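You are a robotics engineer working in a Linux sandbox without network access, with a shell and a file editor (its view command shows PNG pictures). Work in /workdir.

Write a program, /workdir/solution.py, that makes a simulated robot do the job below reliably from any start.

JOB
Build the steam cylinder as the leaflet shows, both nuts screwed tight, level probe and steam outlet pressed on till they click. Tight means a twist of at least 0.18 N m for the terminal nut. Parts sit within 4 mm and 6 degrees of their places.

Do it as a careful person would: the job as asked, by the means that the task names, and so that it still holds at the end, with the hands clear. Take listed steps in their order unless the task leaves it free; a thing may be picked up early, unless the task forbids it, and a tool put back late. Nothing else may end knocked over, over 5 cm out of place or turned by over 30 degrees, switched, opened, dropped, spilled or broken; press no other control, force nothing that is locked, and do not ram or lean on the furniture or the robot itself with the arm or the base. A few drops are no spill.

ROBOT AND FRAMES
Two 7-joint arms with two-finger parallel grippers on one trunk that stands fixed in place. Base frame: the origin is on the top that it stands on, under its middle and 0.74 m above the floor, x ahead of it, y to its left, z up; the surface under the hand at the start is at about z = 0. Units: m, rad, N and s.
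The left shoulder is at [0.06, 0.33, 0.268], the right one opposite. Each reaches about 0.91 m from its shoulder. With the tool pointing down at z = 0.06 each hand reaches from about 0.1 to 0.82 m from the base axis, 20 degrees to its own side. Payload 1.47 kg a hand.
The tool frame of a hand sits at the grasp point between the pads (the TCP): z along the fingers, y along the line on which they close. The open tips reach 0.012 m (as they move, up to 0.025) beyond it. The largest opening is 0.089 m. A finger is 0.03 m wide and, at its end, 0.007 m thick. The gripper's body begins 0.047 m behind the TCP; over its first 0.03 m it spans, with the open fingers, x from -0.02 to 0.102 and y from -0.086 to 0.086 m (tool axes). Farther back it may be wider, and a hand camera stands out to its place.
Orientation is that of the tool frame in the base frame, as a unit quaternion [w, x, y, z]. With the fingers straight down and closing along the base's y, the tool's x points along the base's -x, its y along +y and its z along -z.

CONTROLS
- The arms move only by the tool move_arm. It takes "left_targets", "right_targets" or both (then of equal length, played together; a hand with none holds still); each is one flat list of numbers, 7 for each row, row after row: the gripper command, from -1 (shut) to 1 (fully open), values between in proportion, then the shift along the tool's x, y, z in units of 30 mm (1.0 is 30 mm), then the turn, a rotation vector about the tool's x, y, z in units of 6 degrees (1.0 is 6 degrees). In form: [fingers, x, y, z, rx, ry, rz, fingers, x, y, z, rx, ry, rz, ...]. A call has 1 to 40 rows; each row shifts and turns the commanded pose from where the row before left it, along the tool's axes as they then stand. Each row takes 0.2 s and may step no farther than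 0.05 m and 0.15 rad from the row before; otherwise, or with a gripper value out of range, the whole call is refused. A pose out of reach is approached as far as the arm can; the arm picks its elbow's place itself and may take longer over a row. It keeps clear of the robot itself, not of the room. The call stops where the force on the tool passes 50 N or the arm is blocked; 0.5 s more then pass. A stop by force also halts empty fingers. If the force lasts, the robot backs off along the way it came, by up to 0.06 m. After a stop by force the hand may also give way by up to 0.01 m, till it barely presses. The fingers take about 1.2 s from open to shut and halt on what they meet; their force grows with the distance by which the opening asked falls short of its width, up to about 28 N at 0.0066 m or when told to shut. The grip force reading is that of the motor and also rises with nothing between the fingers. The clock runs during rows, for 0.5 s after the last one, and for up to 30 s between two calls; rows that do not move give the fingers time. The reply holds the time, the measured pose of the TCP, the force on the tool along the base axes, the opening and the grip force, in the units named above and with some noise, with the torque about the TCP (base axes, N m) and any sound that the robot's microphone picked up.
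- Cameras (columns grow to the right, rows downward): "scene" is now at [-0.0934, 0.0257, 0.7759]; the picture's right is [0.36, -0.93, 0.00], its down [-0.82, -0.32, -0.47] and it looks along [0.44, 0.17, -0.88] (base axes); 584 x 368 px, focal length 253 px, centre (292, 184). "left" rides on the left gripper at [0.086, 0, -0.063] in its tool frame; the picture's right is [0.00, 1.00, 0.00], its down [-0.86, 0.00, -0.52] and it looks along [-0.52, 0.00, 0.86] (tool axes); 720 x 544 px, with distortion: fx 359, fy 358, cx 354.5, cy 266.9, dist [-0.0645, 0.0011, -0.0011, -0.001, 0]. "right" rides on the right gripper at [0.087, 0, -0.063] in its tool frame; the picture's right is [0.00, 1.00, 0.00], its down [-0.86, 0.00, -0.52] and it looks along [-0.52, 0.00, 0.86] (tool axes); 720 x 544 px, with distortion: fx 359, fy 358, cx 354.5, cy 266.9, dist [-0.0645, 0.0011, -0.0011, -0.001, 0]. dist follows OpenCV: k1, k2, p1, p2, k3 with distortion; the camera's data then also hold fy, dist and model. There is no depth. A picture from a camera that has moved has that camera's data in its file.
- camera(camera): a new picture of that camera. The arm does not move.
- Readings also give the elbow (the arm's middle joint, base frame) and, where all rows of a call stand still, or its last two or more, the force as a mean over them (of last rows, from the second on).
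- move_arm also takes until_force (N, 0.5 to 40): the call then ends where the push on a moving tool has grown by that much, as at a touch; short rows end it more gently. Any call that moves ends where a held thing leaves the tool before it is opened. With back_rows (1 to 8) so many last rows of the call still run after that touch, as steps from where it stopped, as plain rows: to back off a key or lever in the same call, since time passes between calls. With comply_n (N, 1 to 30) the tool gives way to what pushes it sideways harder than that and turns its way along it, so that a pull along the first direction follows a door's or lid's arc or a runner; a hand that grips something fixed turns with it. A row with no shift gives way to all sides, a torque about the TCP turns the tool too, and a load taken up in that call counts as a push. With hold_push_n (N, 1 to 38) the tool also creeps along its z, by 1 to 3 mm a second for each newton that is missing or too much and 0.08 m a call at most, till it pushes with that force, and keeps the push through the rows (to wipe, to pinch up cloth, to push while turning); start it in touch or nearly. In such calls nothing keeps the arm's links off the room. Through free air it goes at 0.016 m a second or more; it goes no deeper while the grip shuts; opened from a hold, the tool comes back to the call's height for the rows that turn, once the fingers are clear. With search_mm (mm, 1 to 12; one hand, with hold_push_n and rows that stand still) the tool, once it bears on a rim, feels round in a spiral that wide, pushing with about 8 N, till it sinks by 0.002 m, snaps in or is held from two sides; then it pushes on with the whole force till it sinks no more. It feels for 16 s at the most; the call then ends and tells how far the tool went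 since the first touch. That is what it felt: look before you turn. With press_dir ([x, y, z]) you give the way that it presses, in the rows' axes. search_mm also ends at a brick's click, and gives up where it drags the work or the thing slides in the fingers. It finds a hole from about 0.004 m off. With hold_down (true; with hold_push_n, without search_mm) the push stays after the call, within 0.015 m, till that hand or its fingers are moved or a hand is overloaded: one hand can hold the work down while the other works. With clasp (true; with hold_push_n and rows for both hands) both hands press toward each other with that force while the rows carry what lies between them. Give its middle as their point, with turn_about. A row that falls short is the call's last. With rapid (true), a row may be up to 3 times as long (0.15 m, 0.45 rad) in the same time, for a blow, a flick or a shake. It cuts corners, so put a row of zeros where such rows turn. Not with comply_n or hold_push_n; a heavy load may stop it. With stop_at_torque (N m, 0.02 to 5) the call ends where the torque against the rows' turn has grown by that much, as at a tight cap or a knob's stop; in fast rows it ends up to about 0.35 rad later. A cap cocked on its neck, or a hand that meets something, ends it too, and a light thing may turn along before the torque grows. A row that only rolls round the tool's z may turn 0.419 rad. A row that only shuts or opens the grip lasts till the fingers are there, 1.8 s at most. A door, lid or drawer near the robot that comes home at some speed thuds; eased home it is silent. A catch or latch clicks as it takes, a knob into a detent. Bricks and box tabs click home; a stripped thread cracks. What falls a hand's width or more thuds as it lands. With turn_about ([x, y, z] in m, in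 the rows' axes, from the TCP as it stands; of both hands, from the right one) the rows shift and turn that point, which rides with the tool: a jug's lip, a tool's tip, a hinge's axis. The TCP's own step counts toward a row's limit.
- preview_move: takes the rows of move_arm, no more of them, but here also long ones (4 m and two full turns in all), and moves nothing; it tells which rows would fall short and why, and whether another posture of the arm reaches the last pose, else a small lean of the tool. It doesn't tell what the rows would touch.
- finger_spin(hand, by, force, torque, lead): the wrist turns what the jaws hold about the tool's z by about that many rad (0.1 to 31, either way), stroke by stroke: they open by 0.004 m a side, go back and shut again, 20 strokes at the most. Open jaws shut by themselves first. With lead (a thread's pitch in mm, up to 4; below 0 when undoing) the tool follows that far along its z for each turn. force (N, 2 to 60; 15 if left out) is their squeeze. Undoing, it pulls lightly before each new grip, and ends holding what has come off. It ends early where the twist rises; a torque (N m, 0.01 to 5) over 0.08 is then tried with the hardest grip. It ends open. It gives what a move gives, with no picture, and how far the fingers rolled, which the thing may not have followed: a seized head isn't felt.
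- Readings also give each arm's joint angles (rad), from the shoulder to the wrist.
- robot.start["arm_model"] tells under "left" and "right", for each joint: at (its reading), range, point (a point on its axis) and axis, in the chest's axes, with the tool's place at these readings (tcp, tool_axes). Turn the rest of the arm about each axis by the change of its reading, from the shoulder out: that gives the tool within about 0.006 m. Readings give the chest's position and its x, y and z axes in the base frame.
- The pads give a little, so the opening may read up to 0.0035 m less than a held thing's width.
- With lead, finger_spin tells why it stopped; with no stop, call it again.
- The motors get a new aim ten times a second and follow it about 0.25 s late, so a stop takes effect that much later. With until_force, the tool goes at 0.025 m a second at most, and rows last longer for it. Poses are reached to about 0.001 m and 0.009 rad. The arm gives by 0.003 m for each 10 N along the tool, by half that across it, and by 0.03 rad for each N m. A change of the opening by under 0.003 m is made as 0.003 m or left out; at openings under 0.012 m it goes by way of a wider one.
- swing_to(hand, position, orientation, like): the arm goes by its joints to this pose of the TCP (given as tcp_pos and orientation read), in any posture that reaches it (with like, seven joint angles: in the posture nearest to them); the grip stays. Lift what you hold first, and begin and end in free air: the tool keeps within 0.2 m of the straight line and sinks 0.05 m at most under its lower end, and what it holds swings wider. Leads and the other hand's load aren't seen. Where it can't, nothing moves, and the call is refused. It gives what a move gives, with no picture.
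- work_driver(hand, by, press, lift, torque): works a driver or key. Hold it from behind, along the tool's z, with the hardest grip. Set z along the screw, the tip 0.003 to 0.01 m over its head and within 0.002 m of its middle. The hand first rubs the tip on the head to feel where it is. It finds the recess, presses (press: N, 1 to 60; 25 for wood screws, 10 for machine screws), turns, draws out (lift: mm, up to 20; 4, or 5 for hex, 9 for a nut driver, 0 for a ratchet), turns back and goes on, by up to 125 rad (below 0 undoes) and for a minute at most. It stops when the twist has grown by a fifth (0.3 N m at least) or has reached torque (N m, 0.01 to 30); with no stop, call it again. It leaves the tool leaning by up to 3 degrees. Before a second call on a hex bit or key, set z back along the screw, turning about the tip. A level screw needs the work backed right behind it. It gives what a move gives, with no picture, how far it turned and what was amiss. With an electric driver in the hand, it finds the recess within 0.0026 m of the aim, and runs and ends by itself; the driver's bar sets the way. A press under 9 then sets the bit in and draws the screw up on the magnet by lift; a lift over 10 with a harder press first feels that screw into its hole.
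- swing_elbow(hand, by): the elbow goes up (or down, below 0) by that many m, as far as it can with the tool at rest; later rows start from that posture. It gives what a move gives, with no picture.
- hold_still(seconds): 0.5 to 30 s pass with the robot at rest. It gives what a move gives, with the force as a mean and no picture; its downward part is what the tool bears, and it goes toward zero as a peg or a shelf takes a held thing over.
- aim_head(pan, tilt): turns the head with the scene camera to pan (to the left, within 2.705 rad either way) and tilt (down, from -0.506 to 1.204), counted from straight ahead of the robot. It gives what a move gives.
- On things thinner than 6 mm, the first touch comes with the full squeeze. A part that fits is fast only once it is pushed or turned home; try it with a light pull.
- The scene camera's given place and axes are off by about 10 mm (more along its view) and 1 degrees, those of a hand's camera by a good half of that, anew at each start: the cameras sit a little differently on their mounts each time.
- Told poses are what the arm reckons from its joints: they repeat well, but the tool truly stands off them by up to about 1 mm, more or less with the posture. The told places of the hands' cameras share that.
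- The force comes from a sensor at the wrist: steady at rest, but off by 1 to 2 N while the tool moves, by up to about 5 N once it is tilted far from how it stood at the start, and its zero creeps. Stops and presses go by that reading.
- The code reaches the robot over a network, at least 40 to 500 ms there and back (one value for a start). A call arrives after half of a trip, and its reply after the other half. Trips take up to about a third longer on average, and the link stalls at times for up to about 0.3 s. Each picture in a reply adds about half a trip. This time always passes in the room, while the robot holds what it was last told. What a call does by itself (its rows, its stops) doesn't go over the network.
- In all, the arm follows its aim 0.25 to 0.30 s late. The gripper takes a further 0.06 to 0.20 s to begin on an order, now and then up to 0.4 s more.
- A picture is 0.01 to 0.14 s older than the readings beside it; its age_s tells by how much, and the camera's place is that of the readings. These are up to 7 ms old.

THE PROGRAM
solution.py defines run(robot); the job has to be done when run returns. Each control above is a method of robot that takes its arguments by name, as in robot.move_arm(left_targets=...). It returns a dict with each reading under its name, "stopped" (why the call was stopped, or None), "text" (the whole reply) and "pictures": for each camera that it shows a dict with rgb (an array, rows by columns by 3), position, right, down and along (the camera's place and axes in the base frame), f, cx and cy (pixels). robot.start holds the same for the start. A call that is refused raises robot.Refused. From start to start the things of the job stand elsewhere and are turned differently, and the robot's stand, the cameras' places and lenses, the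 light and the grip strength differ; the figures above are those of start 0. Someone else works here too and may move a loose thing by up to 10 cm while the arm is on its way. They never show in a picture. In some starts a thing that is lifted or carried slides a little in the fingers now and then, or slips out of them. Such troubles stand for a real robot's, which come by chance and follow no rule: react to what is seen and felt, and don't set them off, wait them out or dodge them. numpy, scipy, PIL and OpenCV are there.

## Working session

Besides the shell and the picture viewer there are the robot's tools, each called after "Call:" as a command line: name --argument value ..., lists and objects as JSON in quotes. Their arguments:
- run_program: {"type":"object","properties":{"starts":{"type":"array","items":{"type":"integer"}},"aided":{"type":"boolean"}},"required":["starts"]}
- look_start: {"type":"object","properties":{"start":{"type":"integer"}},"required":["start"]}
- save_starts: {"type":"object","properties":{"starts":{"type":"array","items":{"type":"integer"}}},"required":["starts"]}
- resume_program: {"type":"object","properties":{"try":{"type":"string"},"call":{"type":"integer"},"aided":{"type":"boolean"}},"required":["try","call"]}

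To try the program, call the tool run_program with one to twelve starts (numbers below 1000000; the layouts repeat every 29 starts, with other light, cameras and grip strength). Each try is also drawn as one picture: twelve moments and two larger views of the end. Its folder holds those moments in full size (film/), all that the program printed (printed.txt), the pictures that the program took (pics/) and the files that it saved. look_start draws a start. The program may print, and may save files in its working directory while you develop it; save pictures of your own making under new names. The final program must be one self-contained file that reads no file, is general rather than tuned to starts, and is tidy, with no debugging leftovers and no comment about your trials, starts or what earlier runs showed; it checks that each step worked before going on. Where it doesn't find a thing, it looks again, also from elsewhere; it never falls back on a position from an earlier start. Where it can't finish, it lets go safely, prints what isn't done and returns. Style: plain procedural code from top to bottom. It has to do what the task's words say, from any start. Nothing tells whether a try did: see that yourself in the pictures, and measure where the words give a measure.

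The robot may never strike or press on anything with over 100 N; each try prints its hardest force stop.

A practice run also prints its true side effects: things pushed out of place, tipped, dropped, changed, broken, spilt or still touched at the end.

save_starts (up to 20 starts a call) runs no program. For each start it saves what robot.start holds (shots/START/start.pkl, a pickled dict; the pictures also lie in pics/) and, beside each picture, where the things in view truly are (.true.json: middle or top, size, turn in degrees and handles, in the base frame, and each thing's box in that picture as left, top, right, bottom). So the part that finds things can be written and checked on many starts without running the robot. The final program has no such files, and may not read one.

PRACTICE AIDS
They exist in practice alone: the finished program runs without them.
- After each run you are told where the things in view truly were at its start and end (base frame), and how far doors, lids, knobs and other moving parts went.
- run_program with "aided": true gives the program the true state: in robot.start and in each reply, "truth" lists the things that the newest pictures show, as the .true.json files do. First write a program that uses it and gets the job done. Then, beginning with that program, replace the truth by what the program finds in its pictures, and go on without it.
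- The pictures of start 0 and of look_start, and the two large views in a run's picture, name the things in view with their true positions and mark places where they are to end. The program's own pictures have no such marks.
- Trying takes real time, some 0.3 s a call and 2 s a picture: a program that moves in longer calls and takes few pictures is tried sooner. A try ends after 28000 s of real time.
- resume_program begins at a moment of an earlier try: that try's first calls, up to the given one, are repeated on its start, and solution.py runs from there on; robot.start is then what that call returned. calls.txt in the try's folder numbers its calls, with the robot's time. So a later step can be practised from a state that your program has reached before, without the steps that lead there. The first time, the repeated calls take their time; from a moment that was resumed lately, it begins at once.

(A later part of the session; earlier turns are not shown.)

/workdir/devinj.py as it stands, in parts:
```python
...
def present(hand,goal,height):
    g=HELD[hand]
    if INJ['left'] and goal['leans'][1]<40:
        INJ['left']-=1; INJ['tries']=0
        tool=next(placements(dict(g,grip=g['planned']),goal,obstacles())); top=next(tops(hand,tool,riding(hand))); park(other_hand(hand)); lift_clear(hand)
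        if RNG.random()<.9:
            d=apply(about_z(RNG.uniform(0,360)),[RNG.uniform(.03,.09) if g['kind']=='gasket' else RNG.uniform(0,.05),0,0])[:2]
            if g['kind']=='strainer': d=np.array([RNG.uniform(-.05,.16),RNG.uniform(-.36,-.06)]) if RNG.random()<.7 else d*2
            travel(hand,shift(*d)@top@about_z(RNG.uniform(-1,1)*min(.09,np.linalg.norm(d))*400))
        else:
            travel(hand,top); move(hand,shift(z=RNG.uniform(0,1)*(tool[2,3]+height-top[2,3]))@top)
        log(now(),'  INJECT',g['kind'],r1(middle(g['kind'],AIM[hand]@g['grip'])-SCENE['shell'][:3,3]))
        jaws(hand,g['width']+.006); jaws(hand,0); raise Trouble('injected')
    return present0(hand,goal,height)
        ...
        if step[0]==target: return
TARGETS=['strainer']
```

Call:
run_program --starts '[1044,1045,1046,1047,1048,1049,1050,1053]' --aided true

```text
start 1044: the program ran to its end; ended at 402 s after 240 calls; force stops 0; side effects: none; picture: runs/038_start1044/film.png
truly, at the start (base frame, m): tall strainer middle [0.457, -0.158, 0.066], turned 125.0 degrees; electrode middle [0.43, 0.018, 0.092], turned -90.0 degrees; electrode middle [0.43, -0.047, 0.092], turned -90.0 degrees; spacer bar middle [0.225, 0.18, 0.027], turned -90.0 degrees; rim gasket middle [0.27, 0.37, 0.025], turned -90.0 degrees; cylinder lid middle [0.44, 0.37, 0.024], turned -90.0 degrees; sealing washer middle [0.32, 0.02, 0.024], turned -90.0 degrees; sealing washer middle [0.32, -0.04, 0.024], turned -90.0 degrees; terminal nut middle [0.197, 0.081, 0.019], turned -178.0 degrees; terminal nut middle [0.278, -0.028, 0.019], turned -131.0 degrees; level probe middle [0.197, -0.082, 0.02], turned 41.0 degrees; steam outlet middle [0.209, -0.143, 0.027],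 turned 124.0 degrees; cylinder shell middle [0.355, 0.18, 0.081], turned -90.0 degrees; cylinder kit board middle [0.355, 0.18, 0.024], turned -90.0 degrees; cylinder leaflet middle [0.642, 0.385, 0.133], turned -90.0 degrees; blue work t-shirt middle [0.358, -0.358, 0.048], its own corners (two of the hem, then the upper outer ends) [[0.349, -0.265, 0.009], [0.377, -0.368, 0.006], [0.228, -0.277, 0.016], [0.417, -0.289, 0.005]], the middle of its top edge [0.326, -0.467, 0.009], 12% lying open
truly, at the end (base frame, m): tall strainer middle [0.355, 0.181, 0.078], turned -112.0 degrees; electrode middle [0.43, 0.016, 0.092], turned -90.0 degrees; electrode middle [0.43, -0.047, 0.092], turned -90.0 degrees; spacer bar middle [0.225, 0.18, 0.027], turned -90.0 degrees; rim gasket middle [0.27, 0.37, 0.025], turned -90.0 degrees; cylinder lid middle [0.44, 0.37, 0.024], turned -90.0 degrees; sealing washer middle [0.32, 0.02, 0.024], turned -90.0 degrees; sealing washer middle [0.32, -0.04, 0.024], turned -90.0 degrees; terminal nut middle [0.197, 0.081, 0.019], turned -178.0 degrees; terminal nut middle [0.278, -0.028, 0.019], turned -131.0 degrees; level probe middle [0.197, -0.082, 0.02], turned 41.0 degrees; steam outlet middle [0.209, -0.143, 0.027], turned 124.0 degrees; cylinder shell middle [0.355, 0.181, 0.081], turned -90.0 degrees; cylinder kit board middle [0.355, 0.18, 0.024], turned -90.0 degrees; red lead middle [0.381, 0.651, 0.003]; blue work t-shirt middle [0.358, -0.358, 0.048], its own corners (two of the hem, then the upper outer ends) [[0.349, -0.265, 0.009], [0.377, -0.368, 0.006], [0.228, -0.277, 0.016], [0.417, -0.289, 0.005]], the middle of its top edge [0.326, -0.467, 0.009], 12% lying open

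start 1045: the program ran to its end; ended at 370 s after 241 calls; force stops 0; side effects: none; picture: runs/038_start1045/film.png
truly, at the start (base frame, m): tall strainer middle [0.459, 0.012, 0.066], turned 2.0 degrees; electrode middle [0.43, -0.032, 0.092], turned -90.0 degrees; electrode middle [0.43, -0.097, 0.092], turned -90.0 degrees; spacer bar middle [0.225, 0.13, 0.027], turned -90.0 degrees; rim gasket middle [0.27, 0.32, 0.025], turned -90.0 degrees; cylinder lid middle [0.44, 0.32, 0.024], turned -90.0 degrees; sealing washer middle [0.32, -0.03, 0.024], turned -90.0 degrees; sealing washer middle [0.32, -0.09, 0.024], turned -90.0 degrees; terminal nut middle [0.286, -0.208, 0.019], turned -99.0 degrees; terminal nut middle [0.174, 0.098, 0.013], turned 75.0 degrees; level probe middle [0.291, -0.264, 0.02], turned 64.0 degrees; steam outlet middle [0.195, -0.13, 0.027], turned -143.0 degrees; cylinder shell middle [0.355, 0.13, 0.081], turned -90.0 degrees; cylinder kit board middle [0.355, 0.13, 0.024], turned -90.0 degrees; cylinder leaflet middle [0.637, 0.345, 0.133], turned -90.0 degrees; red lead middle [0.381, 0.6, 0.003]
truly, at the end (base frame, m): tall strainer middle [0.355, 0.13, 0.078], turned 16.0 degrees; electrode middle [0.43, -0.032, 0.092], turned -90.0 degrees; electrode middle [0.43, -0.097, 0.092], turned -90.0 degrees; spacer bar middle [0.225, 0.13, 0.027], turned -90.0 degrees; rim gasket middle [0.27, 0.32, 0.025], turned -90.0 degrees; cylinder lid middle [0.44, 0.32, 0.024], turned -90.0 degrees; sealing washer middle [0.32, -0.03, 0.024], turned -90.0 degrees; sealing washer middle [0.32, -0.09, 0.024], turned -90.0 degrees; terminal nut middle [0.286, -0.208, 0.019], turned -99.0 degrees; terminal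 nut middle [0.174, 0.098, 0.013], turned 75.0 degrees; level probe middle [0.291, -0.264, 0.02], turned 64.0 degrees; steam outlet middle [0.195, -0.13, 0.027], turned -143.0 degrees; cylinder shell middle [0.355, 0.13, 0.081], turned -90.0 degrees; cylinder kit board middle [0.355, 0.13, 0.024], turned -90.0 degrees; red lead middle [0.381, 0.6, 0.003]; yellow lead middle [0.381, 0.648, 0.003]

start 1046: the program ran to its end; ended at 416 s after 219 calls; force stops 0; side effects: none; picture: runs/038_start1046/film.png
truly, at the start (base frame, m): tall strainer middle [0.397, -0.123, 0.066], turned -64.0 degrees; electrode middle [0.43, 0.018, 0.092], turned -90.0 degrees; electrode middle [0.43, -0.047, 0.092], turned -90.0 degrees; spacer bar middle [0.225, 0.18, 0.027], turned -90.0 degrees; rim gasket middle [0.27, 0.37, 0.025], turned -90.0 degrees; cylinder lid middle [0.44, 0.37, 0.024], turned -90.0 degrees; sealing washer middle [0.32, 0.02, 0.024], turned -90.0 degrees; sealing washer middle [0.32, -0.04, 0.024], turned -90.0 degrees; terminal nut middle [0.217, -0.179, 0.019], turned -109.0 degrees; terminal nut middle [0.187, 0.075, 0.019], turned -145.0 degrees; level probe middle [0.201, -0.062, 0.02], turned -38.0 degrees; steam outlet middle [0.224, -0.014, 0.027], turned -84.0 degrees; cylinder shell middle [0.355, 0.18, 0.081], turned -90.0 degrees; cylinder kit board middle [0.355, 0.18, 0.024], turned -90.0 degrees; cylinder leaflet middle [0.641, 0.384, 0.133], turned -89.0 degrees; blue work t-shirt middle [0.358, -0.358, 0.048], its own corners (two of the hem, then the upper outer ends) [[0.349, -0.265, 0.009], [0.377, -0.368, 0.006], [0.228, -0.277, 0.016], [0.417, -0.289, 0.005]], the middle of its top edge [0.326, -0.467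, 0.009], 12% lying open
truly, at the end (base frame, m): tall strainer middle [0.355, 0.18, 0.078], turned -56.0 degrees; electrode middle [0.43, 0.018, 0.092], turned -90.0 degrees; electrode middle [0.43, -0.047, 0.092], turned -90.0 degrees; spacer bar middle [0.225, 0.18, 0.027], turned -90.0 degrees; rim gasket middle [0.27, 0.37, 0.025], turned -90.0 degrees; cylinder lid middle [0.44, 0.37, 0.024], turned -90.0 degrees; sealing washer middle [0.32, 0.02, 0.024], turned -90.0 degrees; sealing washer middle [0.32, -0.04, 0.024], turned -90.0 degrees; terminal nut middle [0.217, -0.179, 0.019], turned -109.0 degrees; terminal nut middle [0.187, 0.075, 0.019], turned -145.0 degrees; level probe middle [0.201, -0.062, 0.02], turned -38.0 degrees; steam outlet middle [0.224, -0.014, 0.027], turned -84.0 degrees; cylinder shell middle [0.355, 0.18, 0.081], turned -90.0 degrees; cylinder kit board middle [0.355, 0.18, 0.024], turned -90.0 degrees; red plug middle [0.224, 0.638, 0.007], turned -90.0 degrees; red plug middle [0.224, 0.662, 0.007], turned -90.0 degrees

start 1047: the program ran to its end; ended at 784 s after 478 calls; force stops 0; side effects: steam strainer was dropped, not set down; picture: runs/038_start1047/film.png
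truly, at the start (base frame, m): tall strainer middle [0.47, -0.087, 0.066], turned 16.0 degrees; electrode middle [0.43, 0.018, 0.092], turned -90.0 degrees; electrode middle [0.43, -0.047, 0.092], turned -90.0 degrees; spacer bar middle [0.225, 0.18, 0.027], turned -90.0 degrees; rim gasket middle [0.27, 0.37, 0.025], turned -90.0 degrees; cylinder lid middle [0.44, 0.37, 0.024], turned -90.0 degrees; sealing washer middle [0.32, 0.02, 0.024], turned -90.0 degrees; sealing washer middle [0.32, -0.04, 0.024], turned -90.0 degrees; terminal nut middle [0.273, 0.05, 0.019], turned -9.0 degrees; terminal nut middle [0.227, -0.167, 0.019], turned -71.0 degrees; level probe middle [0.171, -0.126, 0.008], turned -161.0 degrees; steam outlet middle [0.206, 0.071, 0.027], turned -106.0 degrees; cylinder shell middle [0.355, 0.18, 0.081], turned -90.0 degrees; cylinder kit board middle [0.355, 0.18, 0.024], turned -90.0 degrees; blue work t-shirt middle [0.358, -0.358, 0.048], its own corners (two of the hem, then the upper outer ends) [[0.349, -0.265, 0.009], [0.377, -0.369, 0.006], [0.228, -0.278, 0.016], [0.417, -0.289, 0.005]], the middle of its top edge [0.325, -0.467, 0.009], 12% lying open; cylinder leaflet middle [0.645, 0.362, 0.133], turned -89.0 degrees
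truly, at the end (base frame, m): tall strainer middle [0.355, 0.181, 0.078], turned 50.0 degrees; electrode middle [0.43, 0.018, 0.092], turned -90.0 degrees; electrode middle [0.43, -0.041, 0.092], turned -90.0 degrees; spacer bar middle [0.225, 0.18, 0.027], turned -90.0 degrees; rim gasket middle [0.27, 0.37, 0.025], turned -90.0 degrees; cylinder lid middle [0.44, 0.37, 0.024], turned -90.0 degrees; sealing washer middle [0.33, 0.02, 0.021], turned -62.0 degrees; sealing washer middle [0.32, -0.04, 0.024], turned -90.0 degrees; terminal nut middle [0.273, 0.05, 0.019], turned -9.0 degrees; terminal nut middle [0.227, -0.167, 0.019], turned -71.0 degrees; level probe middle [0.171, -0.126, 0.008], turned -161.0 degrees; steam outlet middle [0.206, 0.071, 0.027], turned -106.0 degrees; cylinder shell middle [0.355, 0.18, 0.081], turned -90.0 degrees; cylinder kit board middle [0.355, 0.18, 0.024], turned -90.0 degrees; blue work t-shirt middle [0.358, -0.358, 0.048], its own corners (two of the hem, then the upper outer ends) [[0.349, -0.265, 0.009], [0.377, -0.369, 0.006], [0.228, -0.278, 0.016], [0.417, -0.289, 0.005]], the middle of its top edge [0.325, -0.467, 0.009], 12% lying open; white laundry tote middle [0.335, -0.366, 0.038], turned -180.0 degrees

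start 1048: the program ran to its end; ended at 888 s after 486 calls; force stops 0; side effects: steam strainer was dropped, not set down; picture: runs/038_start1048/film.png
truly, at the start (base frame, m): tall strainer middle [0.5, -0.022, 0.066], turned -155.0 degrees; electrode middle [0.43, 0.068, 0.092], turned -90.0 degrees; electrode middle [0.43, 0.003, 0.092], turned -90.0 degrees; spacer bar middle [0.225, 0.23, 0.027], turned -90.0 degrees; rim gasket middle [0.27, 0.42, 0.025], turned -90.0 degrees; cylinder lid middle [0.44, 0.42, 0.024], turned -90.0 degrees; sealing washer middle [0.32, 0.07, 0.024], turned -90.0 degrees; sealing washer middle [0.32, 0.01, 0.024], turned -90.0 degrees; terminal nut middle [0.212, 0.108, 0.019], turned -131.0 degrees; terminal nut middle [0.157, 0.004, 0.007], turned -44.0 degrees; level probe middle [0.295, -0.097, 0.02], turned 86.0 degrees; steam outlet middle [0.198, -0.057, 0.027], turned 62.0 degrees; cylinder shell middle [0.355, 0.23, 0.081], turned -90.0 degrees; cylinder kit board middle [0.355, 0.23, 0.024], turned -90.0 degrees; cylinder leaflet middle [0.644, 0.403, 0.133], turned -89.0 degrees; blue work t-shirt middle [0.358, -0.308, 0.048], its own corners (two of the hem, then the upper outer ends) [[0.349, -0.215, 0.009], [0.377, -0.318, 0.006], [0.228, -0.227, 0.016], [0.417, -0.239, 0.005]], the middle of its top edge [0.326, -0.417, 0.009], 12% lying open
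truly, at the end (base frame, m): tall strainer middle [0.355, 0.23, 0.078], turned 32.0 degrees; electrode middle [0.43, 0.068, 0.092], turned -90.0 degrees; electrode middle [0.43, 0.003, 0.092], turned -90.0 degrees; spacer bar middle [0.223, 0.234, 0.027], turned -94.0 degrees; rim gasket middle [0.27, 0.42, 0.025], turned -90.0 degrees; cylinder lid middle [0.44, 0.42, 0.024], turned -90.0 degrees; sealing washer middle [0.32, 0.07, 0.024], turned -90.0 degrees; sealing washer middle [0.624, -0.217, 0.003], turned 107.0 degrees; terminal nut middle [0.212, 0.108, 0.019], turned -131.0 degrees; terminal nut middle [0.157, 0.004, 0.007], turned -44.0 degrees; level probe middle [0.295, -0.097, 0.02], turned 86.0 degrees; steam outlet middle [0.198, -0.057, 0.027], turned 62.0 degrees; cylinder shell middle [0.355, 0.23, 0.081], turned -90.0 degrees; cylinder kit board middle [0.355, 0.23, 0.024], turned -90.0 degrees; blue work t-shirt middle [0.358, -0.308, 0.048], its own corners (two of the hem, then the upper outer ends) [[0.349, -0.215, 0.009], [0.377, -0.318, 0.006], [0.228, -0.227, 0.016], [0.417, -0.239, 0.005]], the middle of its top edge [0.326, -0.417, 0.009], 12% lying open; white laundry tote middle [0.335, -0.316, 0.038], turned -180.0 degrees

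start 1049: the program ran to its end; ended at 277 s after 175 calls; force stops 0; side effects: none; picture: runs/038_start1049/film.png
truly, at the start (base frame, m): tall strainer middle [0.362, -0.268, 0.066], turned 14.0 degrees; electrode middle [0.43, -0.032, 0.092], turned -90.0 degrees; electrode middle [0.43, -0.097, 0.092], turned -90.0 degrees; spacer bar middle [0.225, 0.13, 0.027], turned -90.0 degrees; rim gasket middle [0.27, 0.32, 0.025], turned -90.0 degrees; cylinder lid middle [0.44, 0.32, 0.024], turned -90.0 degrees; sealing washer middle [0.32, -0.03, 0.024], turned -90.0 degrees; sealing washer middle [0.32, -0.09, 0.024], turned -90.0 degrees; terminal nut middle [0.244, 0.027, 0.019], turned 41.0 degrees; terminal nut middle [0.21, -0.072, 0.019], turned -89.0 degrees; level probe middle [0.31, -0.229, 0.02], turned -35.0 degrees; steam outlet middle [0.179, -0.141, 0.022], turned 63.0 degrees; cylinder shell middle [0.355, 0.13, 0.081], turned -90.0 degrees; cylinder kit board middle [0.355, 0.13, 0.024], turned -90.0 degrees; blue work t-shirt middle [0.358, -0.408, 0.048], its own corners (two of the hem, then the upper outer ends) [[0.349, -0.315, 0.009], [0.377, -0.418, 0.006], [0.228, -0.327, 0.016], [0.417, -0.339, 0.005]], the middle of its top edge [0.326, -0.517, 0.009], 12% lying open; white laundry tote middle [0.335, -0.416, 0.038], turned -180.0 degrees
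truly, at the end (base frame, m): tall strainer middle [0.355, 0.13, 0.078], turned 84.0 degrees; electrode middle [0.43, -0.032, 0.092], turned -90.0 degrees; electrode middle [0.43, -0.097, 0.092], turned -90.0 degrees; spacer bar middle [0.225, 0.13, 0.027], turned -90.0 degrees; rim gasket middle [0.27, 0.32, 0.025], turned -90.0 degrees; cylinder lid middle [0.44, 0.32, 0.024], turned -90.0 degrees; sealing washer middle [0.32, -0.03, 0.024], turned -90.0 degrees; sealing washer middle [0.32, -0.09, 0.024], turned -90.0 degrees; terminal nut middle [0.244, 0.027, 0.019], turned 41.0 degrees; terminal nut middle [0.21, -0.072, 0.019], turned -89.0 degrees; level probe middle [0.31, -0.229, 0.02], turned -35.0 degrees; steam outlet middle [0.179, -0.141, 0.022], turned 63.0 degrees; cylinder shell middle [0.355, 0.13, 0.081], turned -90.0 degrees; cylinder kit board middle [0.355, 0.13, 0.024], turned -90.0 degrees; red lead middle [0.381, 0.601, 0.003]; yellow lead middle [0.381, 0.648, 0.003]

start 1050: the program ran to its end; ended at 478 s after 187 calls; force stops 0; side effects: none; picture: runs/038_start1050/film.png
truly, at the start (base frame, m): tall strainer middle [0.497, -0.056, 0.066], turned 8.0 degrees; electrode middle [0.43, 0.018, 0.092], turned -90.0 degrees; electrode middle [0.43, -0.047, 0.092], turned -90.0 degrees; spacer bar middle [0.225, 0.18, 0.027], turned -90.0 degrees; rim gasket middle [0.27, 0.37, 0.025], turned -90.0 degrees; cylinder lid middle [0.44, 0.37, 0.024], turned -90.0 degrees; sealing washer middle [0.32, 0.02, 0.024], turned -90.0 degrees; sealing washer middle [0.32, -0.04, 0.024], turned -90.0 degrees; terminal nut middle [0.34, -0.17, 0.019], turned 167.0 degrees; terminal nut middle [0.26, -0.117, 0.019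], turned 177.0 degrees; level probe middle [0.216, -0.168, 0.02], turned -8.0 degrees; steam outlet middle [0.273, -0.2, 0.027], turned 177.0 degrees; cylinder shell middle [0.355, 0.18, 0.081], turned -90.0 degrees; cylinder kit board middle [0.355, 0.18, 0.024], turned -90.0 degrees; cylinder leaflet middle [0.638, 0.382, 0.133], turned -90.0 degrees; blue work t-shirt middle [0.358, -0.358, 0.048], its own corners (two of the hem, then the upper outer ends) [[0.349, -0.265, 0.009], [0.377, -0.368, 0.006], [0.228, -0.277, 0.016], [0.417, -0.289, 0.005]], the middle of its top edge [0.326, -0.467, 0.009], 12% lying open
truly, at the end (base frame, m): tall strainer middle [0.371, 0.183, 0.059], turned 133.0 degrees; electrode middle [0.43, 0.018, 0.092], turned -90.0 degrees; electrode middle [0.43, -0.047, 0.092], turned -90.0 degrees; spacer bar middle [0.225, 0.18, 0.027], turned -90.0 degrees; rim gasket middle [0.27, 0.37, 0.025], turned -90.0 degrees; cylinder lid middle [0.44, 0.37, 0.024], turned -90.0 degrees; sealing washer middle [0.32, 0.02, 0.024], turned -90.0 degrees; sealing washer middle [0.32, -0.04, 0.024], turned -90.0 degrees; terminal nut middle [0.34, -0.17, 0.019], turned 167.0 degrees; terminal nut middle [0.26, -0.117, 0.019], turned 177.0 degrees; level probe middle [0.216, -0.168, 0.02], turned -8.0 degrees; steam outlet middle [0.273, -0.2, 0.027], turned 177.0 degrees; cylinder shell middle [0.355, 0.181, 0.081], turned -90.0 degrees; cylinder kit board middle [0.355, 0.18, 0.024], turned -90.0 degrees; blue work t-shirt middle [0.358, -0.358, 0.048], its own corners (two of the hem, then the upper outer ends) [[0.349, -0.265, 0.009], [0.377, -0.368, 0.006], [0.228, -0.277, 0.016], [0.417, -0.289, 0.005]], the middle of its top edge [0.326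, -0.467, 0.009], 12% lying open; white laundry tote middle [0.335, -0.366, 0.038], turned -180.0 degrees

start 1053: the program ran to its end; ended at 676 s after 296 calls; force stops 0; side effects: none; picture: runs/038_start1053/film.png
truly, at the start (base frame, m): tall strainer middle [0.431, -0.197, 0.066], turned -156.0 degrees; electrode middle [0.43, 0.018, 0.092], turned -90.0 degrees; electrode middle [0.43, -0.047, 0.092], turned -90.0 degrees; spacer bar middle [0.225, 0.18, 0.027], turned -90.0 degrees; rim gasket middle [0.27, 0.37, 0.025], turned -90.0 degrees; cylinder lid middle [0.44, 0.37, 0.024], turned -90.0 degrees; sealing washer middle [0.32, 0.02, 0.024], turned -90.0 degrees; sealing washer middle [0.32, -0.04, 0.024], turned -90.0 degrees; terminal nut middle [0.221, -0.114, 0.019], turned 11.0 degrees; terminal nut middle [0.258, -0.062, 0.019], turned 165.0 degrees; level probe middle [0.217, -0.157, 0.02], turned 55.0 degrees; steam outlet middle [0.328, -0.083, 0.027], turned -103.0 degrees; cylinder shell middle [0.355, 0.18, 0.081], turned -90.0 degrees; blue work t-shirt middle [0.358, -0.358, 0.048], its own corners (two of the hem, then the upper outer ends) [[0.349, -0.265, 0.009], [0.377, -0.368, 0.006], [0.228, -0.277, 0.016], [0.417, -0.289, 0.005]], the middle of its top edge [0.326, -0.467, 0.009], 12% lying open; cylinder kit board middle [0.355, 0.18, 0.024], turned -90.0 degrees; white laundry tote middle [0.335, -0.366, 0.038], turned -180.0 degrees
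truly, at the end (base frame, m): tall strainer middle [0.332, 0.191, 0.058], turned 179.0 degrees; electrode middle [0.43, 0.018, 0.092], turned -90.0 degrees; electrode middle [0.43, -0.047, 0.092], turned -90.0 degrees; spacer bar middle [0.225, 0.18, 0.027], turned -90.0 degrees; rim gasket middle [0.27, 0.37, 0.025], turned -90.0 degrees; cylinder lid middle [0.44, 0.37, 0.024], turned -90.0 degrees; sealing washer middle [0.32, 0.019, 0.024], turned -76.0 degrees; sealing washer middle [0.32, -0.04, 0.024], turned -90.0 degrees; terminal nut middle [0.221, -0.114, 0.019], turned 11.0 degrees; terminal nut middle [0.258, -0.062, 0.019], turned 165.0 degrees; level probe middle [0.217, -0.157, 0.02], turned 55.0 degrees; steam outlet middle [0.328, -0.083, 0.027], turned -103.0 degrees; blue work t-shirt middle [0.358, -0.358, 0.048], its own corners (two of the hem, then the upper outer ends) [[0.349, -0.265, 0.009], [0.377, -0.368, 0.006], [0.228, -0.277, 0.016], [0.417, -0.289, 0.005]], the middle of its top edge [0.326, -0.467, 0.009], 12% lying open; cylinder shell middle [0.355, 0.181, 0.081], turned -90.0 degrees; white laundry tote middle [0.335, -0.366, 0.038], turned -180.0 degrees; cylinder kit board middle [0.355, 0.18, 0.024], turned -90.0 degrees
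```

```bash
cd /workdir; for d in runs/038_*; do echo == $d; grep -E "INJECT|RESULT|PRINT|DROP|identify.* strainer|Trace|Error" $d/log.txt | grep -v injected | cut -c1-130 | awk '{ $1="";$2=""; print }' | head -24; done
```

```text
== runs/038_start1044
  #38 identify v13,14 0.63 strainer [455.9, -158.2, 66.0] t0.0 h-0 ERR [-1.1, -0.2, -0.0] true t0 y125
  #42 identify v15,16 0.63 strainer [455.8, -158.2, 65.6] t0.0 h-0 ERR [-1.2, -0.2, -0.4] true t0 y125
  #51 INJECT strainer [66.2, -153.3, 304.0]
  #81 identify v24,25 0.43 strainer [418.8, 74.9, 27.2] t90.0 h-16 ERR [0.8, -1.1, 0.2] true t90 y75
  #93 identify v26,27 0.45 strainer [418.4, 75.0, 27.6] t90.0 h-16 ERR [0.4, -1.0, 0.6] true t90 y75
  #116 identify v30,31 0.42 strainer [448.3, -170.6, 27.3] t90.0 h44 ERR [-1.7, -0.6, 0.3] true t90 y134
  #138 identify v34,35 0.61 strainer [442.9, -180.2, 66.2] t0.1 h-0 ERR [-1.1, -0.2, 0.2] true t0 y-135
  #147 INJECT strainer [0.0, 0.1, 116.6]
  #182 RESULT strainer ok 2
== runs/038_start1045
  #46 identify v15,16 0.49 strainer [456.9, 11.6, 65.7] t0.1 h-0 ERR [-2.1, -0.4, -0.3] true t0 y2
  #62 identify v19,20 0.49 strainer [456.9, 11.5, 65.6] t0.1 h-0 ERR [-2.1, -0.5, -0.4] true t0 y2
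  #72 DROP strainer 3.4 s after pick at [457.5, 12.0, 125.9] now [457.3, 12.2, 263.5] move_arm False
  #72 PRINT the right hand was stopped: stopped in row 5 (right hand): the held thing left the tool; the commanded pose
  #104 identify v30,31 0.51 strainer [456.8, 12.6, 66.2] t0.1 h0 ERR [-1.2, -0.4, 0.2] true t0 y2
  #120 identify v34,35 0.50 strainer [456.3, 12.5, 65.6] t0.1 h-0 ERR [-1.7, -0.5, -0.4] true t0 y2
  #132 INJECT strainer [-0.1, -0.2, 143.2]
  #175 RESULT strainer ok 2
== runs/038_start1046
  #38 identify v13,14 0.62 strainer [398.1, -123.8, 65.6] t0.1 h-0 ERR [1.1, -0.8, -0.4] true t0 y-64
  #42 identify v15,16 0.60 strainer [398.1, -123.8, 65.6] t0.1 h-0 ERR [1.1, -0.8, -0.4] true t0 y-64
  #50 INJECT strainer [114.4, -243.3, 304.0]
  #76 identify v24,25 0.40 strainer [477.1, -143.7, 27.7] t90.0 h-87 ERR [1.1, -0.7, 0.7] true t90 y3
  #82 identify v26,27 0.41 strainer [477.2, -143.7, 27.7] t90.0 h-87 ERR [1.2, -0.7, 0.7] true t90 y3
  #102 identify v30,31 0.43 strainer [453.0, -173.6, 27.5] t90.0 h45 ERR [1.0, -1.6, 0.5] true t90 y135
  #124 identify v34,35 0.57 strainer [446.1, -179.7, 66.0] t0.0 h-0 ERR [1.1, -0.7, -0.0] true t0 y-107
  #133 INJECT strainer [0.1, 0.3, 118.5]
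  #167 RESULT strainer ok 2
== runs/038_start1047
  #40 identify v13,14 0.62 strainer [468.7, -86.6, 65.8] t0.1 h-0 ERR [-1.3, 0.4, -0.2] true t0 y16
  #48 identify v15,16 0.61 strainer [468.9, -86.6, 66.0] t0.0 h-0 ERR [-1.1, 0.4, -0.0] true t0 y16
  #58 INJECT strainer [-47.0, -100.0, 304.0]
  #83 identify v24,25 0.51 strainer [308.0, 81.9, 66.3] t0.0 h-0 ERR [-1.0, -0.1, 0.3] true t0 y92
  #87 identify v26,27 0.50 strainer [307.9, 82.0, 65.9] t0.0 h-0 ERR [-1.1, -0.0, -0.1] true t0 y92
  #99 INJECT strainer [122.8, -284.5, 304.0]
  #125 identify v35,36 0.63 strainer [474.3, -105.7, 65.8] t0.1 h-0 ERR [-0.7, 0.3, -0.2] true t0 y79
  #131 identify v37,38 0.63 strainer [474.2, -105.6, 66.1] t0.1 h-0 ERR [-0.8, 0.4, 0.1] true t0 y79
  #140 INJECT strainer [17.0, -89.4, 304.1]
  #170 identify v46,47 0.45 strainer [346.1, 32.8, 27.0] t90.0 h-58 ERR [-0.9, -0.2, 0.0] true t90 y32
  #206 identify v58,59 0.46 strainer [346.2, 32.8, 26.9] t90.0 h-58 ERR [-0.8, -0.2, -0.1] true t90 y32
  #229 identify v62,63 0.45 strainer [451.9, -169.2, 27.2] t90.0 h45 ERR [-1.1, -0.2, 0.2] true t90 y135
  #251 identify v66,67 0.58 strainer [442.3, -180.4, 65.9] t0.0 h-0 ERR [-1.7, 0.6, -0.1] true t0 y-91
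  #259 INJECT strainer [81.0, -244.9, 304.1]
  #284 identify v75,76 0.46 strainer [461.9, -139.6, 28.0] t90.0 h109 ERR [-0.1, -0.6, 1.0] true t90 y-161
  #298 identify v79,80 0.46 strainer [461.0, -138.2, 27.1] t90.0 h109 ERR [-1.0, 0.8, 0.1] true t90 y-161
  #316 identify v83,84 0.44 strainer [450.0, -174.5, 26.9] t90.0 h45 ERR [-2.0, 0.5, -0.1] true t90 y135
  #338 identify v87,88 0.60 strainer [443.1, -180.2, 66.0] t0.0 h-0 ERR [-0.9, 0.8, -0.0] true t0 y3
  #362 RESULT strainer ok 4
== runs/038_start1048
  #47 identify v15,16 0.58 strainer [499.8, -23.5, 65.6] t0.0 h-0 ERR [-0.2, -1.5, -0.4] true t0 y-155
  #51 identify v17,18 0.58 strainer [499.8, -23.5, 65.7] t0.1 h-0 ERR [-0.2, -1.5, -0.3] true t0 y-155
  #59 INJECT strainer [-13.4, -23.2, 304.0]
  #93 identify v28,29 0.38 strainer [334.2, 191.1, 92.7] t17.9 h-124 ERR [0.2, 0.1, 0.7] true t18 y-156
  #116 identify v32,33 0.62 strainer [443.3, -133.1, 65.8] t0.1 h-0 ERR [0.3, -1.1, -0.2] true t0 y160
  #124 INJECT strainer [-16.5, -201.6, 304.1]
  #150 identify v41,42 0.49 strainer [339.8, 29.5, 66.0] t0.1 h0 ERR [0.8, -0.5, 0.0] true t0 y-144
  #154 identify v43,44 0.47 strainer [339.9, 29.5, 66.0] t0.1 h0 ERR [0.9, -0.5, -0.0] true t0 y-144
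  #162 INJECT strainer [-9.1, 6.5, 304.0]
  #192 identify v54,55 0.51 strainer [373.8, 216.1, 84.3] t30.0 h-37 ERR [0.8, 0.1, -0.7] true t30 y-126
  #201 INJECT strainer [-48.5, -200.2, 303.8]
  #236 identify v65,66 0.44 strainer [257.4, 116.9, 27.2] t90.0 h117 ERR [0.4, -1.1, 0.2] true t90 y-153
  #297 identify v85,86 0.41 strainer [256.9, 117.4, 27.1] t90.0 h117 ERR [-0.1, -0.6, 0.1] true t90 y-153
  #323 identify v89,90 0.40 strainer [452.8, -128.2, 27.4] t90.0 h46 ERR [-0.2, -2.2, 0.4] true t90 y136
  #343 identify v93,94 0.61 strainer [444.7, -131.1, 65.6] t0.1 h-0 ERR [-0.3, -1.1, -0.4] true t0 y-4
  #368 RESULT strainer ok 4
== runs/038_start1049
  #38 identify v13,14 0.58 strainer [361.7, -267.0, 66.4] t0.0 h0 ERR [-0.3, 1.0, 0.4] true t0 y14
  #52 identify v17,18 0.57 strainer [361.4, -267.3, 65.8] t0.1 h-0 ERR [-0.6, 0.7, -0.2] true t0 y14
  #60 INJECT strainer [-1.0, -340.1, 304.0]
  #84 identify v26,27 0.57 strainer [353.2, -207.7, 65.5] t0.1 h-0 ERR [-0.8, 0.3, -0.5] true t0 y50
  #96 identify v30,31 0.61 strainer [353.3, -207.5, 66.0] t0.1 h-0 ERR [-0.7, 0.5, 0.0] true t0 y50
  #105 INJECT strainer [0.2, 0.3, 142.7]
  #134 RESULT strainer ok 2
== runs/038_start1050
  #38 identify v13,14 0.59 strainer [497.3, -56.3, 65.9] t0.1 h-0 ERR [0.3, -0.3, -0.1] true t0 y8
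  #50 identify v17,18 0.57 strainer [497.4, -56.5, 66.1] t0.1 h-0 ERR [0.4, -0.5, 0.1] true t0 y8
  #58 INJECT strainer [-50.1, -52.8, 304.0]
  #89 identify v28,29 0.38 strainer [370.8, 183.5, 59.1] t90.4 h43 ERR [-0.2, 0.5, 0.1] true t90 y133
  #96 PRINT no way was found to grip the strainer
  #117 identify v38,39 0.37 strainer [370.8, 183.3, 60.4] t89.7 h43 ERR [-0.2, 0.3, 1.4] true t90 y133
  #124 PRINT no way was found to grip the strainer
  #145 identify v48,49 0.36 strainer [370.9, 183.3, 60.3] t89.7 h43 ERR [-0.1, 0.3, 1.3] true t90 y133
  #145 PRINT no way was found to grip the strainer
  #145 RESULT strainer FAILED [([0.371, 0.183, 0.059], 90, 133.0)]
== runs/038_start1053
  #38 identify v13,14 0.60 strainer [430.6, -197.8, 66.1] t0.0 h0 ERR [-0.4, -0.8, 0.1] true t0 y-156
  #50 identify v17,18 0.60 strainer [430.6, -197.8, 66.0] t0.0 h-0 ERR [-0.4, -0.8, -0.0] true t0 y-156
  #58 INJECT strainer [28.2, -138.9, 304.0]
  #86 identify v26,27 0.48 strainer [314.8, 46.0, 27.5] t90.0 h172 ERR [1.8, -1.0, 0.5] true t90 y-98
  #96 identify v28,29 0.49 strainer [314.9, 45.9, 27.8] t90.0 h172 ERR [1.9, -1.1, 0.8] true t90 y-98
  #119 identify v32,33 0.59 strainer [443.3, -181.1, 66.1] t0.0 h-0 ERR [-0.7, -1.1, 0.1] true t0 y-127
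  #127 INJECT strainer [-10.5, -67.4, 303.8]
  #156 identify v41,42 0.41 strainer [333.3, 191.1, 59.5] t86.9 h85 ERR [1.3, 0.1, 1.5] true t85 y179
  #164 PRINT no way was found to grip the strainer
  #188 identify v51,52 0.48 strainer [315.8, 181.9, 28.7] t90.5 h88 ERR [-16.2, -9.1, -29.3] true t85 y179
  #188 PRINT no way was found to grip the strainer
  #218 identify v61,62 0.39 strainer [333.4, 191.0, 59.9] t85.7 h85 ERR [1.4, -0.0, 1.9] true t85 y179
  #226 PRINT no way was found to grip the strainer
  #226 RESULT strainer FAILED [([0.332, 0.191, 0.058], 85, 179.0)]
```

```bash
cd /workdir && sed -i "s/TARGETS=\['strainer'\]/TARGETS=['gasket']/; s/RNG.uniform(.03,.09) if/RNG.uniform(.025,.08) if/" devinj.py && tail -1 devinj.py
```

```text
TARGETS=['gasket']
```

Call:
run_program --starts '[1057,1058,1061,1064,1065,1067]' --aided true

```text
start 1057: the program ran to its end; ended at 1128 s after 641 calls; force stops 0; side effects: none; picture: runs/039_start1057/film.png
truly, at the start (base frame, m): tall strainer middle [0.481, -0.097, 0.066], turned 166.0 degrees; electrode middle [0.43, 0.018, 0.092], turned -90.0 degrees; electrode middle [0.43, -0.047, 0.092], turned -90.0 degrees; spacer bar middle [0.225, 0.18, 0.027], turned -90.0 degrees; rim gasket middle [0.27, 0.37, 0.025], turned -90.0 degrees; cylinder lid middle [0.44, 0.37, 0.024], turned -90.0 degrees; sealing washer middle [0.32, 0.02, 0.024], turned -90.0 degrees; sealing washer middle [0.32, -0.04, 0.024], turned -90.0 degrees; terminal nut middle [0.268, 0.036, 0.019], turned -143.0 degrees; terminal nut middle [0.207, -0.085, 0.019], turned 0.0 degrees; level probe middle [0.209, -0.145, 0.02], turned -57.0 degrees; steam outlet middle [0.213, -0.032, 0.027], turned 62.0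 degrees; cylinder shell middle [0.355, 0.18, 0.081], turned -90.0 degrees; cylinder kit board middle [0.355, 0.18, 0.024], turned -90.0 degrees; blue work t-shirt middle [0.358, -0.358, 0.048], its own corners (two of the hem, then the upper outer ends) [[0.349, -0.265, 0.009], [0.377, -0.368, 0.006], [0.228, -0.277, 0.016], [0.417, -0.289, 0.005]], the middle of its top edge [0.326, -0.467, 0.009], 12% lying open; white laundry tote middle [0.335, -0.366, 0.038], turned -180.0 degrees
truly, at the end (base frame, m): tall strainer middle [0.356, 0.18, 0.078], turned -157.0 degrees; electrode middle [0.355, 0.128, 0.104], turned -90.0 degrees; electrode middle [0.356, 0.228, 0.104], turned -90.0 degrees; spacer bar middle [0.355, 0.179, 0.117], turned 90.0 degrees; rim gasket middle [0.354, 0.18, 0.14], turned 88.0 degrees; cylinder lid middle [0.44, 0.37, 0.024], turned -90.0 degrees; sealing washer middle [0.32, 0.02, 0.024], turned -90.0 degrees; sealing washer middle [0.32, -0.04, 0.024], turned -90.0 degrees; terminal nut middle [0.268, 0.036, 0.019], turned -143.0 degrees; terminal nut middle [0.207, -0.085, 0.019], turned 0.0 degrees; level probe middle [0.209, -0.145, 0.02], turned -57.0 degrees; steam outlet middle [0.213, -0.032, 0.027], turned 62.0 degrees; cylinder shell middle [0.355, 0.18, 0.081], turned -90.0 degrees; cylinder kit board middle [0.355, 0.18, 0.024], turned -90.0 degrees; blue work t-shirt middle [0.358, -0.358, 0.048], its own corners (two of the hem, then the upper outer ends) [[0.349, -0.265, 0.009], [0.377, -0.368, 0.006], [0.228, -0.277, 0.016], [0.417, -0.289, 0.005]], the middle of its top edge [0.326, -0.467, 0.009], 12% lying open; white laundry tote middle [0.335, -0.366, 0.038], turned -180.0 degrees

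start 1058: the program ran to its end; ended at 1030 s after 677 calls; force stops 0; side effects: none; picture: runs/039_start1058/film.png
truly, at the start (base frame, m): tall strainer middle [0.487, -0.28, 0.066], turned 124.0 degrees; electrode middle [0.43, -0.082, 0.092], turned -90.0 degrees; electrode middle [0.43, -0.147, 0.092], turned -90.0 degrees; spacer bar middle [0.225, 0.08, 0.027], turned -90.0 degrees; rim gasket middle [0.27, 0.27, 0.025], turned -90.0 degrees; cylinder lid middle [0.44, 0.27, 0.024], turned -90.0 degrees; sealing washer middle [0.32, -0.08, 0.024], turned -90.0 degrees; sealing washer middle [0.32, -0.14, 0.024], turned -90.0 degrees; terminal nut middle [0.282, -0.221, 0.019], turned -61.0 degrees; terminal nut middle [0.222, -0.022, 0.019], turned 135.0 degrees; level probe middle [0.208, -0.099, 0.02], turned -95.0 degrees; steam outlet middle [0.297, -0.29, 0.027], turned -114.0 degrees; cylinder shell middle [0.355, 0.08, 0.081], turned -90.0 degrees; cylinder kit board middle [0.355, 0.08, 0.024], turned -90.0 degrees; cylinder leaflet middle [0.647, 0.28, 0.133], turned -91.0 degrees; blue work t-shirt middle [0.358, -0.458, 0.048], its own corners (two of the hem, then the upper outer ends) [[0.349, -0.365, 0.009], [0.377, -0.469, 0.006], [0.228, -0.378, 0.016], [0.417, -0.389, 0.005]], the middle of its top edge [0.325, -0.567, 0.009], 12% lying open
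truly, at the end (base frame, m): tall strainer middle [0.356, 0.08, 0.078], turned 175.0 degrees; electrode middle [0.355, 0.129, 0.104], turned -90.0 degrees; electrode middle [0.355, 0.028, 0.104], turned -90.0 degrees; spacer bar middle [0.356, 0.079, 0.117], turned 90.0 degrees; rim gasket middle [0.354, 0.08, 0.14], turned 35.0 degrees; cylinder lid middle [0.44, 0.27, 0.024], turned -90.0 degrees; sealing washer middle [0.32, -0.08, 0.024], turned -90.0 degrees; sealing washer middle [0.32, -0.14, 0.024], turned -90.0 degrees; terminal nut middle [0.282, -0.221, 0.019], turned -61.0 degrees; terminal nut middle [0.222, -0.022, 0.019], turned 135.0 degrees; level probe middle [0.208, -0.099, 0.02], turned -95.0 degrees; steam outlet middle [0.297, -0.29, 0.027], turned -114.0 degrees; cylinder shell middle [0.355, 0.08, 0.081], turned -90.0 degrees; blue work t-shirt middle [0.358, -0.458, 0.048], its own corners (two of the hem, then the upper outer ends) [[0.349, -0.365, 0.009], [0.377, -0.469, 0.006], [0.228, -0.378, 0.016], [0.417, -0.389, 0.005]], the middle of its top edge [0.325, -0.567, 0.009], 12% lying open; cylinder kit board middle [0.355, 0.08, 0.024], turned -90.0 degrees; white laundry tote middle [0.335, -0.466, 0.038], turned -180.0 degrees

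start 1061: the program ran to its end; ended at 1018 s after 650 calls; force stops 0; side effects: none; picture: runs/039_start1061/film.png
truly, at the start (base frame, m): tall strainer middle [0.511, -0.081, 0.066], turned 153.0 degrees; electrode middle [0.43, -0.082, 0.092], turned -90.0 degrees; electrode middle [0.43, -0.147, 0.092], turned -90.0 degrees; spacer bar middle [0.225, 0.08, 0.027], turned -90.0 degrees; rim gasket middle [0.27, 0.27, 0.025], turned -90.0 degrees; cylinder lid middle [0.44, 0.27, 0.024], turned -90.0 degrees; sealing washer middle [0.32, -0.08, 0.024], turned -90.0 degrees; sealing washer middle [0.32, -0.14, 0.024], turned -90.0 degrees; terminal nut middle [0.296, -0.034, 0.019], turned 35.0 degrees; terminal nut middle [0.225, -0.021, 0.019], turned -122.0 degrees; level probe middle [0.17, -0.225, 0.008], turned 179.0 degrees; steam outlet middle [0.225, -0.15, 0.027], turned 117.0 degrees; cylinder shell middle [0.355, 0.08, 0.081], turned -90.0 degrees; cylinder kit board middle [0.355, 0.08, 0.024], turned -90.0 degrees; blue work t-shirt middle [0.358, -0.458, 0.048], its own corners (two of the hem, then the upper outer ends) [[0.349, -0.365, 0.009], [0.377, -0.468, 0.006], [0.228, -0.377, 0.016], [0.417, -0.389, 0.005]], the middle of its top edge [0.326, -0.567, 0.009], 12% lying open; cylinder leaflet middle [0.637, 0.295, 0.133], turned -90.0 degrees
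truly, at the end (base frame, m): tall strainer middle [0.355, 0.08, 0.078], turned -171.0 degrees; electrode middle [0.355, 0.028, 0.104], turned -90.0 degrees; electrode middle [0.355, 0.13, 0.104], turned -90.0 degrees; spacer bar middle [0.355, 0.079, 0.117], turned 90.0 degrees; rim gasket middle [0.354, 0.08, 0.14], turned 71.0 degrees; cylinder lid middle [0.44, 0.27, 0.024], turned -90.0 degrees; sealing washer middle [0.32, -0.08, 0.024], turned -90.0 degrees; sealing washer middle [0.32, -0.14, 0.024], turned -90.0 degrees; terminal nut middle [0.296, -0.034, 0.019], turned 35.0 degrees; terminal nut middle [0.225, -0.021, 0.019], turned -122.0 degrees; level probe middle [0.17, -0.225, 0.008], turned 179.0 degrees; steam outlet middle [0.225, -0.15, 0.027], turned 117.0 degrees; cylinder shell middle [0.355, 0.08, 0.081], turned -90.0 degrees; blue work t-shirt middle [0.358, -0.458, 0.048], its own corners (two of the hem, then the upper outer ends) [[0.349, -0.365, 0.009], [0.377, -0.468, 0.006], [0.228, -0.377, 0.016], [0.417, -0.389, 0.005]], the middle of its top edge [0.326, -0.567, 0.009], 12% lying open; cylinder kit board middle [0.355, 0.08, 0.024], turned -90.0 degrees; white laundry tote middle [0.335, -0.466, 0.038], turned -180.0 degrees

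start 1064: the program ran to its end; ended at 824 s after 511 calls; force stops 0; side effects: none; picture: runs/039_start1064/film.png
truly, at the start (base frame, m): tall strainer middle [0.511, -0.108, 0.066], turned -161.0 degrees; electrode middle [0.43, 0.068, 0.092], turned -90.0 degrees; electrode middle [0.43, 0.003, 0.092], turned -90.0 degrees; spacer bar middle [0.225, 0.23, 0.027], turned -90.0 degrees; rim gasket middle [0.27, 0.42, 0.025], turned -90.0 degrees; cylinder lid middle [0.44, 0.42, 0.024], turned -90.0 degrees; sealing washer middle [0.32, 0.07, 0.024], turned -90.0 degrees; sealing washer middle [0.32, 0.01, 0.024], turned -90.0 degrees; terminal nut middle [0.325, 0.117, 0.019], turned 176.0 degrees; terminal nut middle [0.202, 0.047, 0.019], turned -13.0 degrees; level probe middle [0.305, -0.159, 0.02], turned -166.0 degrees; steam outlet middle [0.214, -0.032, 0.027], turned 95.0 degrees; cylinder shell middle [0.355, 0.23, 0.081], turned -90.0 degrees; cylinder kit board middle [0.355, 0.23, 0.024], turned -90.0 degrees; blue work t-shirt middle [0.358, -0.308, 0.048], its own corners (two of the hem, then the upper outer ends) [[0.349, -0.215, 0.009], [0.377, -0.319, 0.006], [0.228, -0.228, 0.016], [0.417, -0.239, 0.005]], the middle of its top edge [0.325, -0.417, 0.009], 12% lying open; cylinder leaflet middle [0.637, 0.445, 0.133], turned -90.0 degrees
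truly, at the end (base frame, m): tall strainer middle [0.355, 0.229, 0.078], turned -131.0 degrees; electrode middle [0.355, 0.279, 0.104], turned -90.0 degrees; electrode middle [0.355, 0.177, 0.104], turned -90.0 degrees; spacer bar middle [0.355, 0.228, 0.117], turned 90.0 degrees; rim gasket middle [0.307, 0.253, 0.142], turned -77.0 degrees; cylinder lid middle [0.44, 0.42, 0.024], turned -90.0 degrees; terminal nut middle [0.325, 0.117, 0.019], turned 176.0 degrees; terminal nut middle [0.202, 0.047, 0.019], turned -13.0 degrees; level probe middle [0.305, -0.159, 0.02], turned -166.0 degrees; steam outlet middle [0.214, -0.032, 0.027], turned 95.0 degrees; cylinder shell middle [0.355, 0.229, 0.081], turned -90.0 degrees; cylinder kit board middle [0.355, 0.23, 0.024], turned -90.0 degrees; blue work t-shirt middle [0.358, -0.308, 0.048], its own corners (two of the hem, then the upper outer ends) [[0.349, -0.215, 0.009], [0.377, -0.319, 0.006], [0.228, -0.228, 0.016], [0.417, -0.239, 0.005]], the middle of its top edge [0.325, -0.417, 0.009], 12% lying open; white laundry tote middle [0.335, -0.316, 0.038], turned -180.0 degrees; cylinder leaflet middle [0.637, 0.445, 0.133], turned -90.0 degrees

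start 1065: the program ran to its end; ended at 1146 s after 616 calls; force stops 0; side effects: none; picture: runs/039_start1065/film.png
truly, at the start (base frame, m): tall strainer middle [0.479, 0.154, 0.066], turned -97.0 degrees; electrode middle [0.43, 0.018, 0.092], turned -90.0 degrees; electrode middle [0.43, -0.047, 0.092], turned -90.0 degrees; spacer bar middle [0.225, 0.18, 0.027], turned -90.0 degrees; rim gasket middle [0.27, 0.37, 0.025], turned -90.0 degrees; cylinder lid middle [0.44, 0.37, 0.024], turned -90.0 degrees; sealing washer middle [0.32, 0.02, 0.024], turned -90.0 degrees; sealing washer middle [0.32, -0.04, 0.024], turned -90.0 degrees; terminal nut middle [0.275, -0.042, 0.019], turned -126.0 degrees; terminal nut middle [0.318, -0.163, 0.019], turned -4.0 degrees; level probe middle [0.207, -0.169, 0.02], turned -7.0 degrees; steam outlet middle [0.239, -0.124, 0.027], turned -176.0 degrees; cylinder shell middle [0.355, 0.18, 0.081], turned -90.0 degrees; cylinder kit board middle [0.355, 0.18, 0.024], turned -90.0 degrees; cylinder leaflet middle [0.644, 0.402, 0.133], turned -90.0 degrees; blue work t-shirt middle [0.358, -0.358, 0.048], its own corners (two of the hem, then the upper outer ends) [[0.349, -0.265, 0.009], [0.377, -0.369, 0.006], [0.228, -0.278, 0.016], [0.417, -0.289, 0.005]], the middle of its top edge [0.325, -0.467, 0.009], 12% lying open
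truly, at the end (base frame, m): tall strainer middle [0.355, 0.18, 0.078], turned -103.0 degrees; electrode middle [0.355, 0.229, 0.104], turned -90.0 degrees; electrode middle [0.414, -0.155, 0.019], turned -89.0 degrees; spacer bar middle [0.225, 0.18, 0.027], turned -90.0 degrees; rim gasket middle [0.27, 0.37, 0.025], turned -90.0 degrees; cylinder lid middle [0.44, 0.37, 0.024], turned -90.0 degrees; sealing washer middle [0.32, 0.02, 0.024], turned -90.0 degrees; sealing washer middle [0.32, -0.04, 0.024], turned -90.0 degrees; terminal nut middle [0.275, -0.042, 0.019], turned -126.0 degrees; terminal nut middle [0.318, -0.163, 0.019], turned -4.0 degrees; level probe middle [0.207, -0.169, 0.02], turned -7.0 degrees; steam outlet middle [0.239, -0.124, 0.027], turned -176.0 degrees; cylinder shell middle [0.355, 0.18, 0.081], turned -90.0 degrees; cylinder kit board middle [0.355, 0.18, 0.024], turned -90.0 degrees; blue work t-shirt middle [0.358, -0.358, 0.048], its own corners (two of the hem, then the upper outer ends) [[0.349, -0.265, 0.009], [0.377, -0.369, 0.006], [0.228, -0.278, 0.016], [0.417, -0.289, 0.005]], the middle of its top edge [0.325, -0.467, 0.009], 12% lying open; white laundry tote middle [0.335, -0.366, 0.038], turned -180.0 degrees

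start 1067: the program ran to its end; ended at 782 s after 512 calls; force stops 0; side effects: none; picture: runs/039_start1067/film.png
truly, at the start (base frame, m): tall strainer middle [0.471, 0.135, 0.066], turned -47.0 degrees; electrode middle [0.43, 0.018, 0.092], turned -90.0 degrees; electrode middle [0.43, -0.047, 0.092], turned -90.0 degrees; spacer bar middle [0.225, 0.18, 0.027], turned -90.0 degrees; rim gasket middle [0.27, 0.37, 0.025], turned -90.0 degrees; cylinder lid middle [0.44, 0.37, 0.024], turned -90.0 degrees; sealing washer middle [0.32, 0.02, 0.024], turned -90.0 degrees; sealing washer middle [0.32, -0.04, 0.024], turned -90.0 degrees; terminal nut middle [0.201, -0.137, 0.019], turned -165.0 degrees; terminal nut middle [0.275, -0.085, 0.019], turned 93.0 degrees; level probe middle [0.284, -0.032, 0.02], turned 110.0 degrees; steam outlet middle [0.2, -0.052, 0.027], turned 34.0 degrees; cylinder shell middle [0.355, 0.18, 0.081], turned -90.0 degrees; cylinder kit board middle [0.355, 0.18, 0.024], turned -90.0 degrees; cylinder leaflet middle [0.639, 0.436, 0.133], turned -89.0 degrees
truly, at the end (base frame, m): tall strainer middle [0.356, 0.18, 0.078], turned -54.0 degrees; electrode middle [0.355, 0.131, 0.104], turned -90.0 degrees; electrode middle [0.355, 0.232, 0.104], turned -90.0 degrees; spacer bar middle [0.355, 0.182, 0.117], turned 90.0 degrees; rim gasket middle [0.355, 0.179, 0.14], turned 161.0 degrees; cylinder lid middle [0.44, 0.37, 0.024], turned -90.0 degrees; sealing washer middle [0.32, 0.02, 0.024], turned -90.0 degrees; sealing washer middle [0.32, -0.04, 0.024], turned -90.0 degrees; terminal nut middle [0.201, -0.137, 0.019], turned -165.0 degrees; terminal nut middle [0.275, -0.085, 0.019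], turned 93.0 degrees; level probe middle [0.284, -0.032, 0.02], turned 110.0 degrees; steam outlet middle [0.2, -0.052, 0.027], turned 34.0 degrees; cylinder leaflet middle [0.639, 0.436, 0.133], turned -89.0 degrees; cylinder shell middle [0.355, 0.18, 0.081], turned -90.0 degrees; cylinder kit board middle [0.355, 0.18, 0.024], turned -90.0 degrees; red lead middle [0.381, 0.65, 0.003]
```

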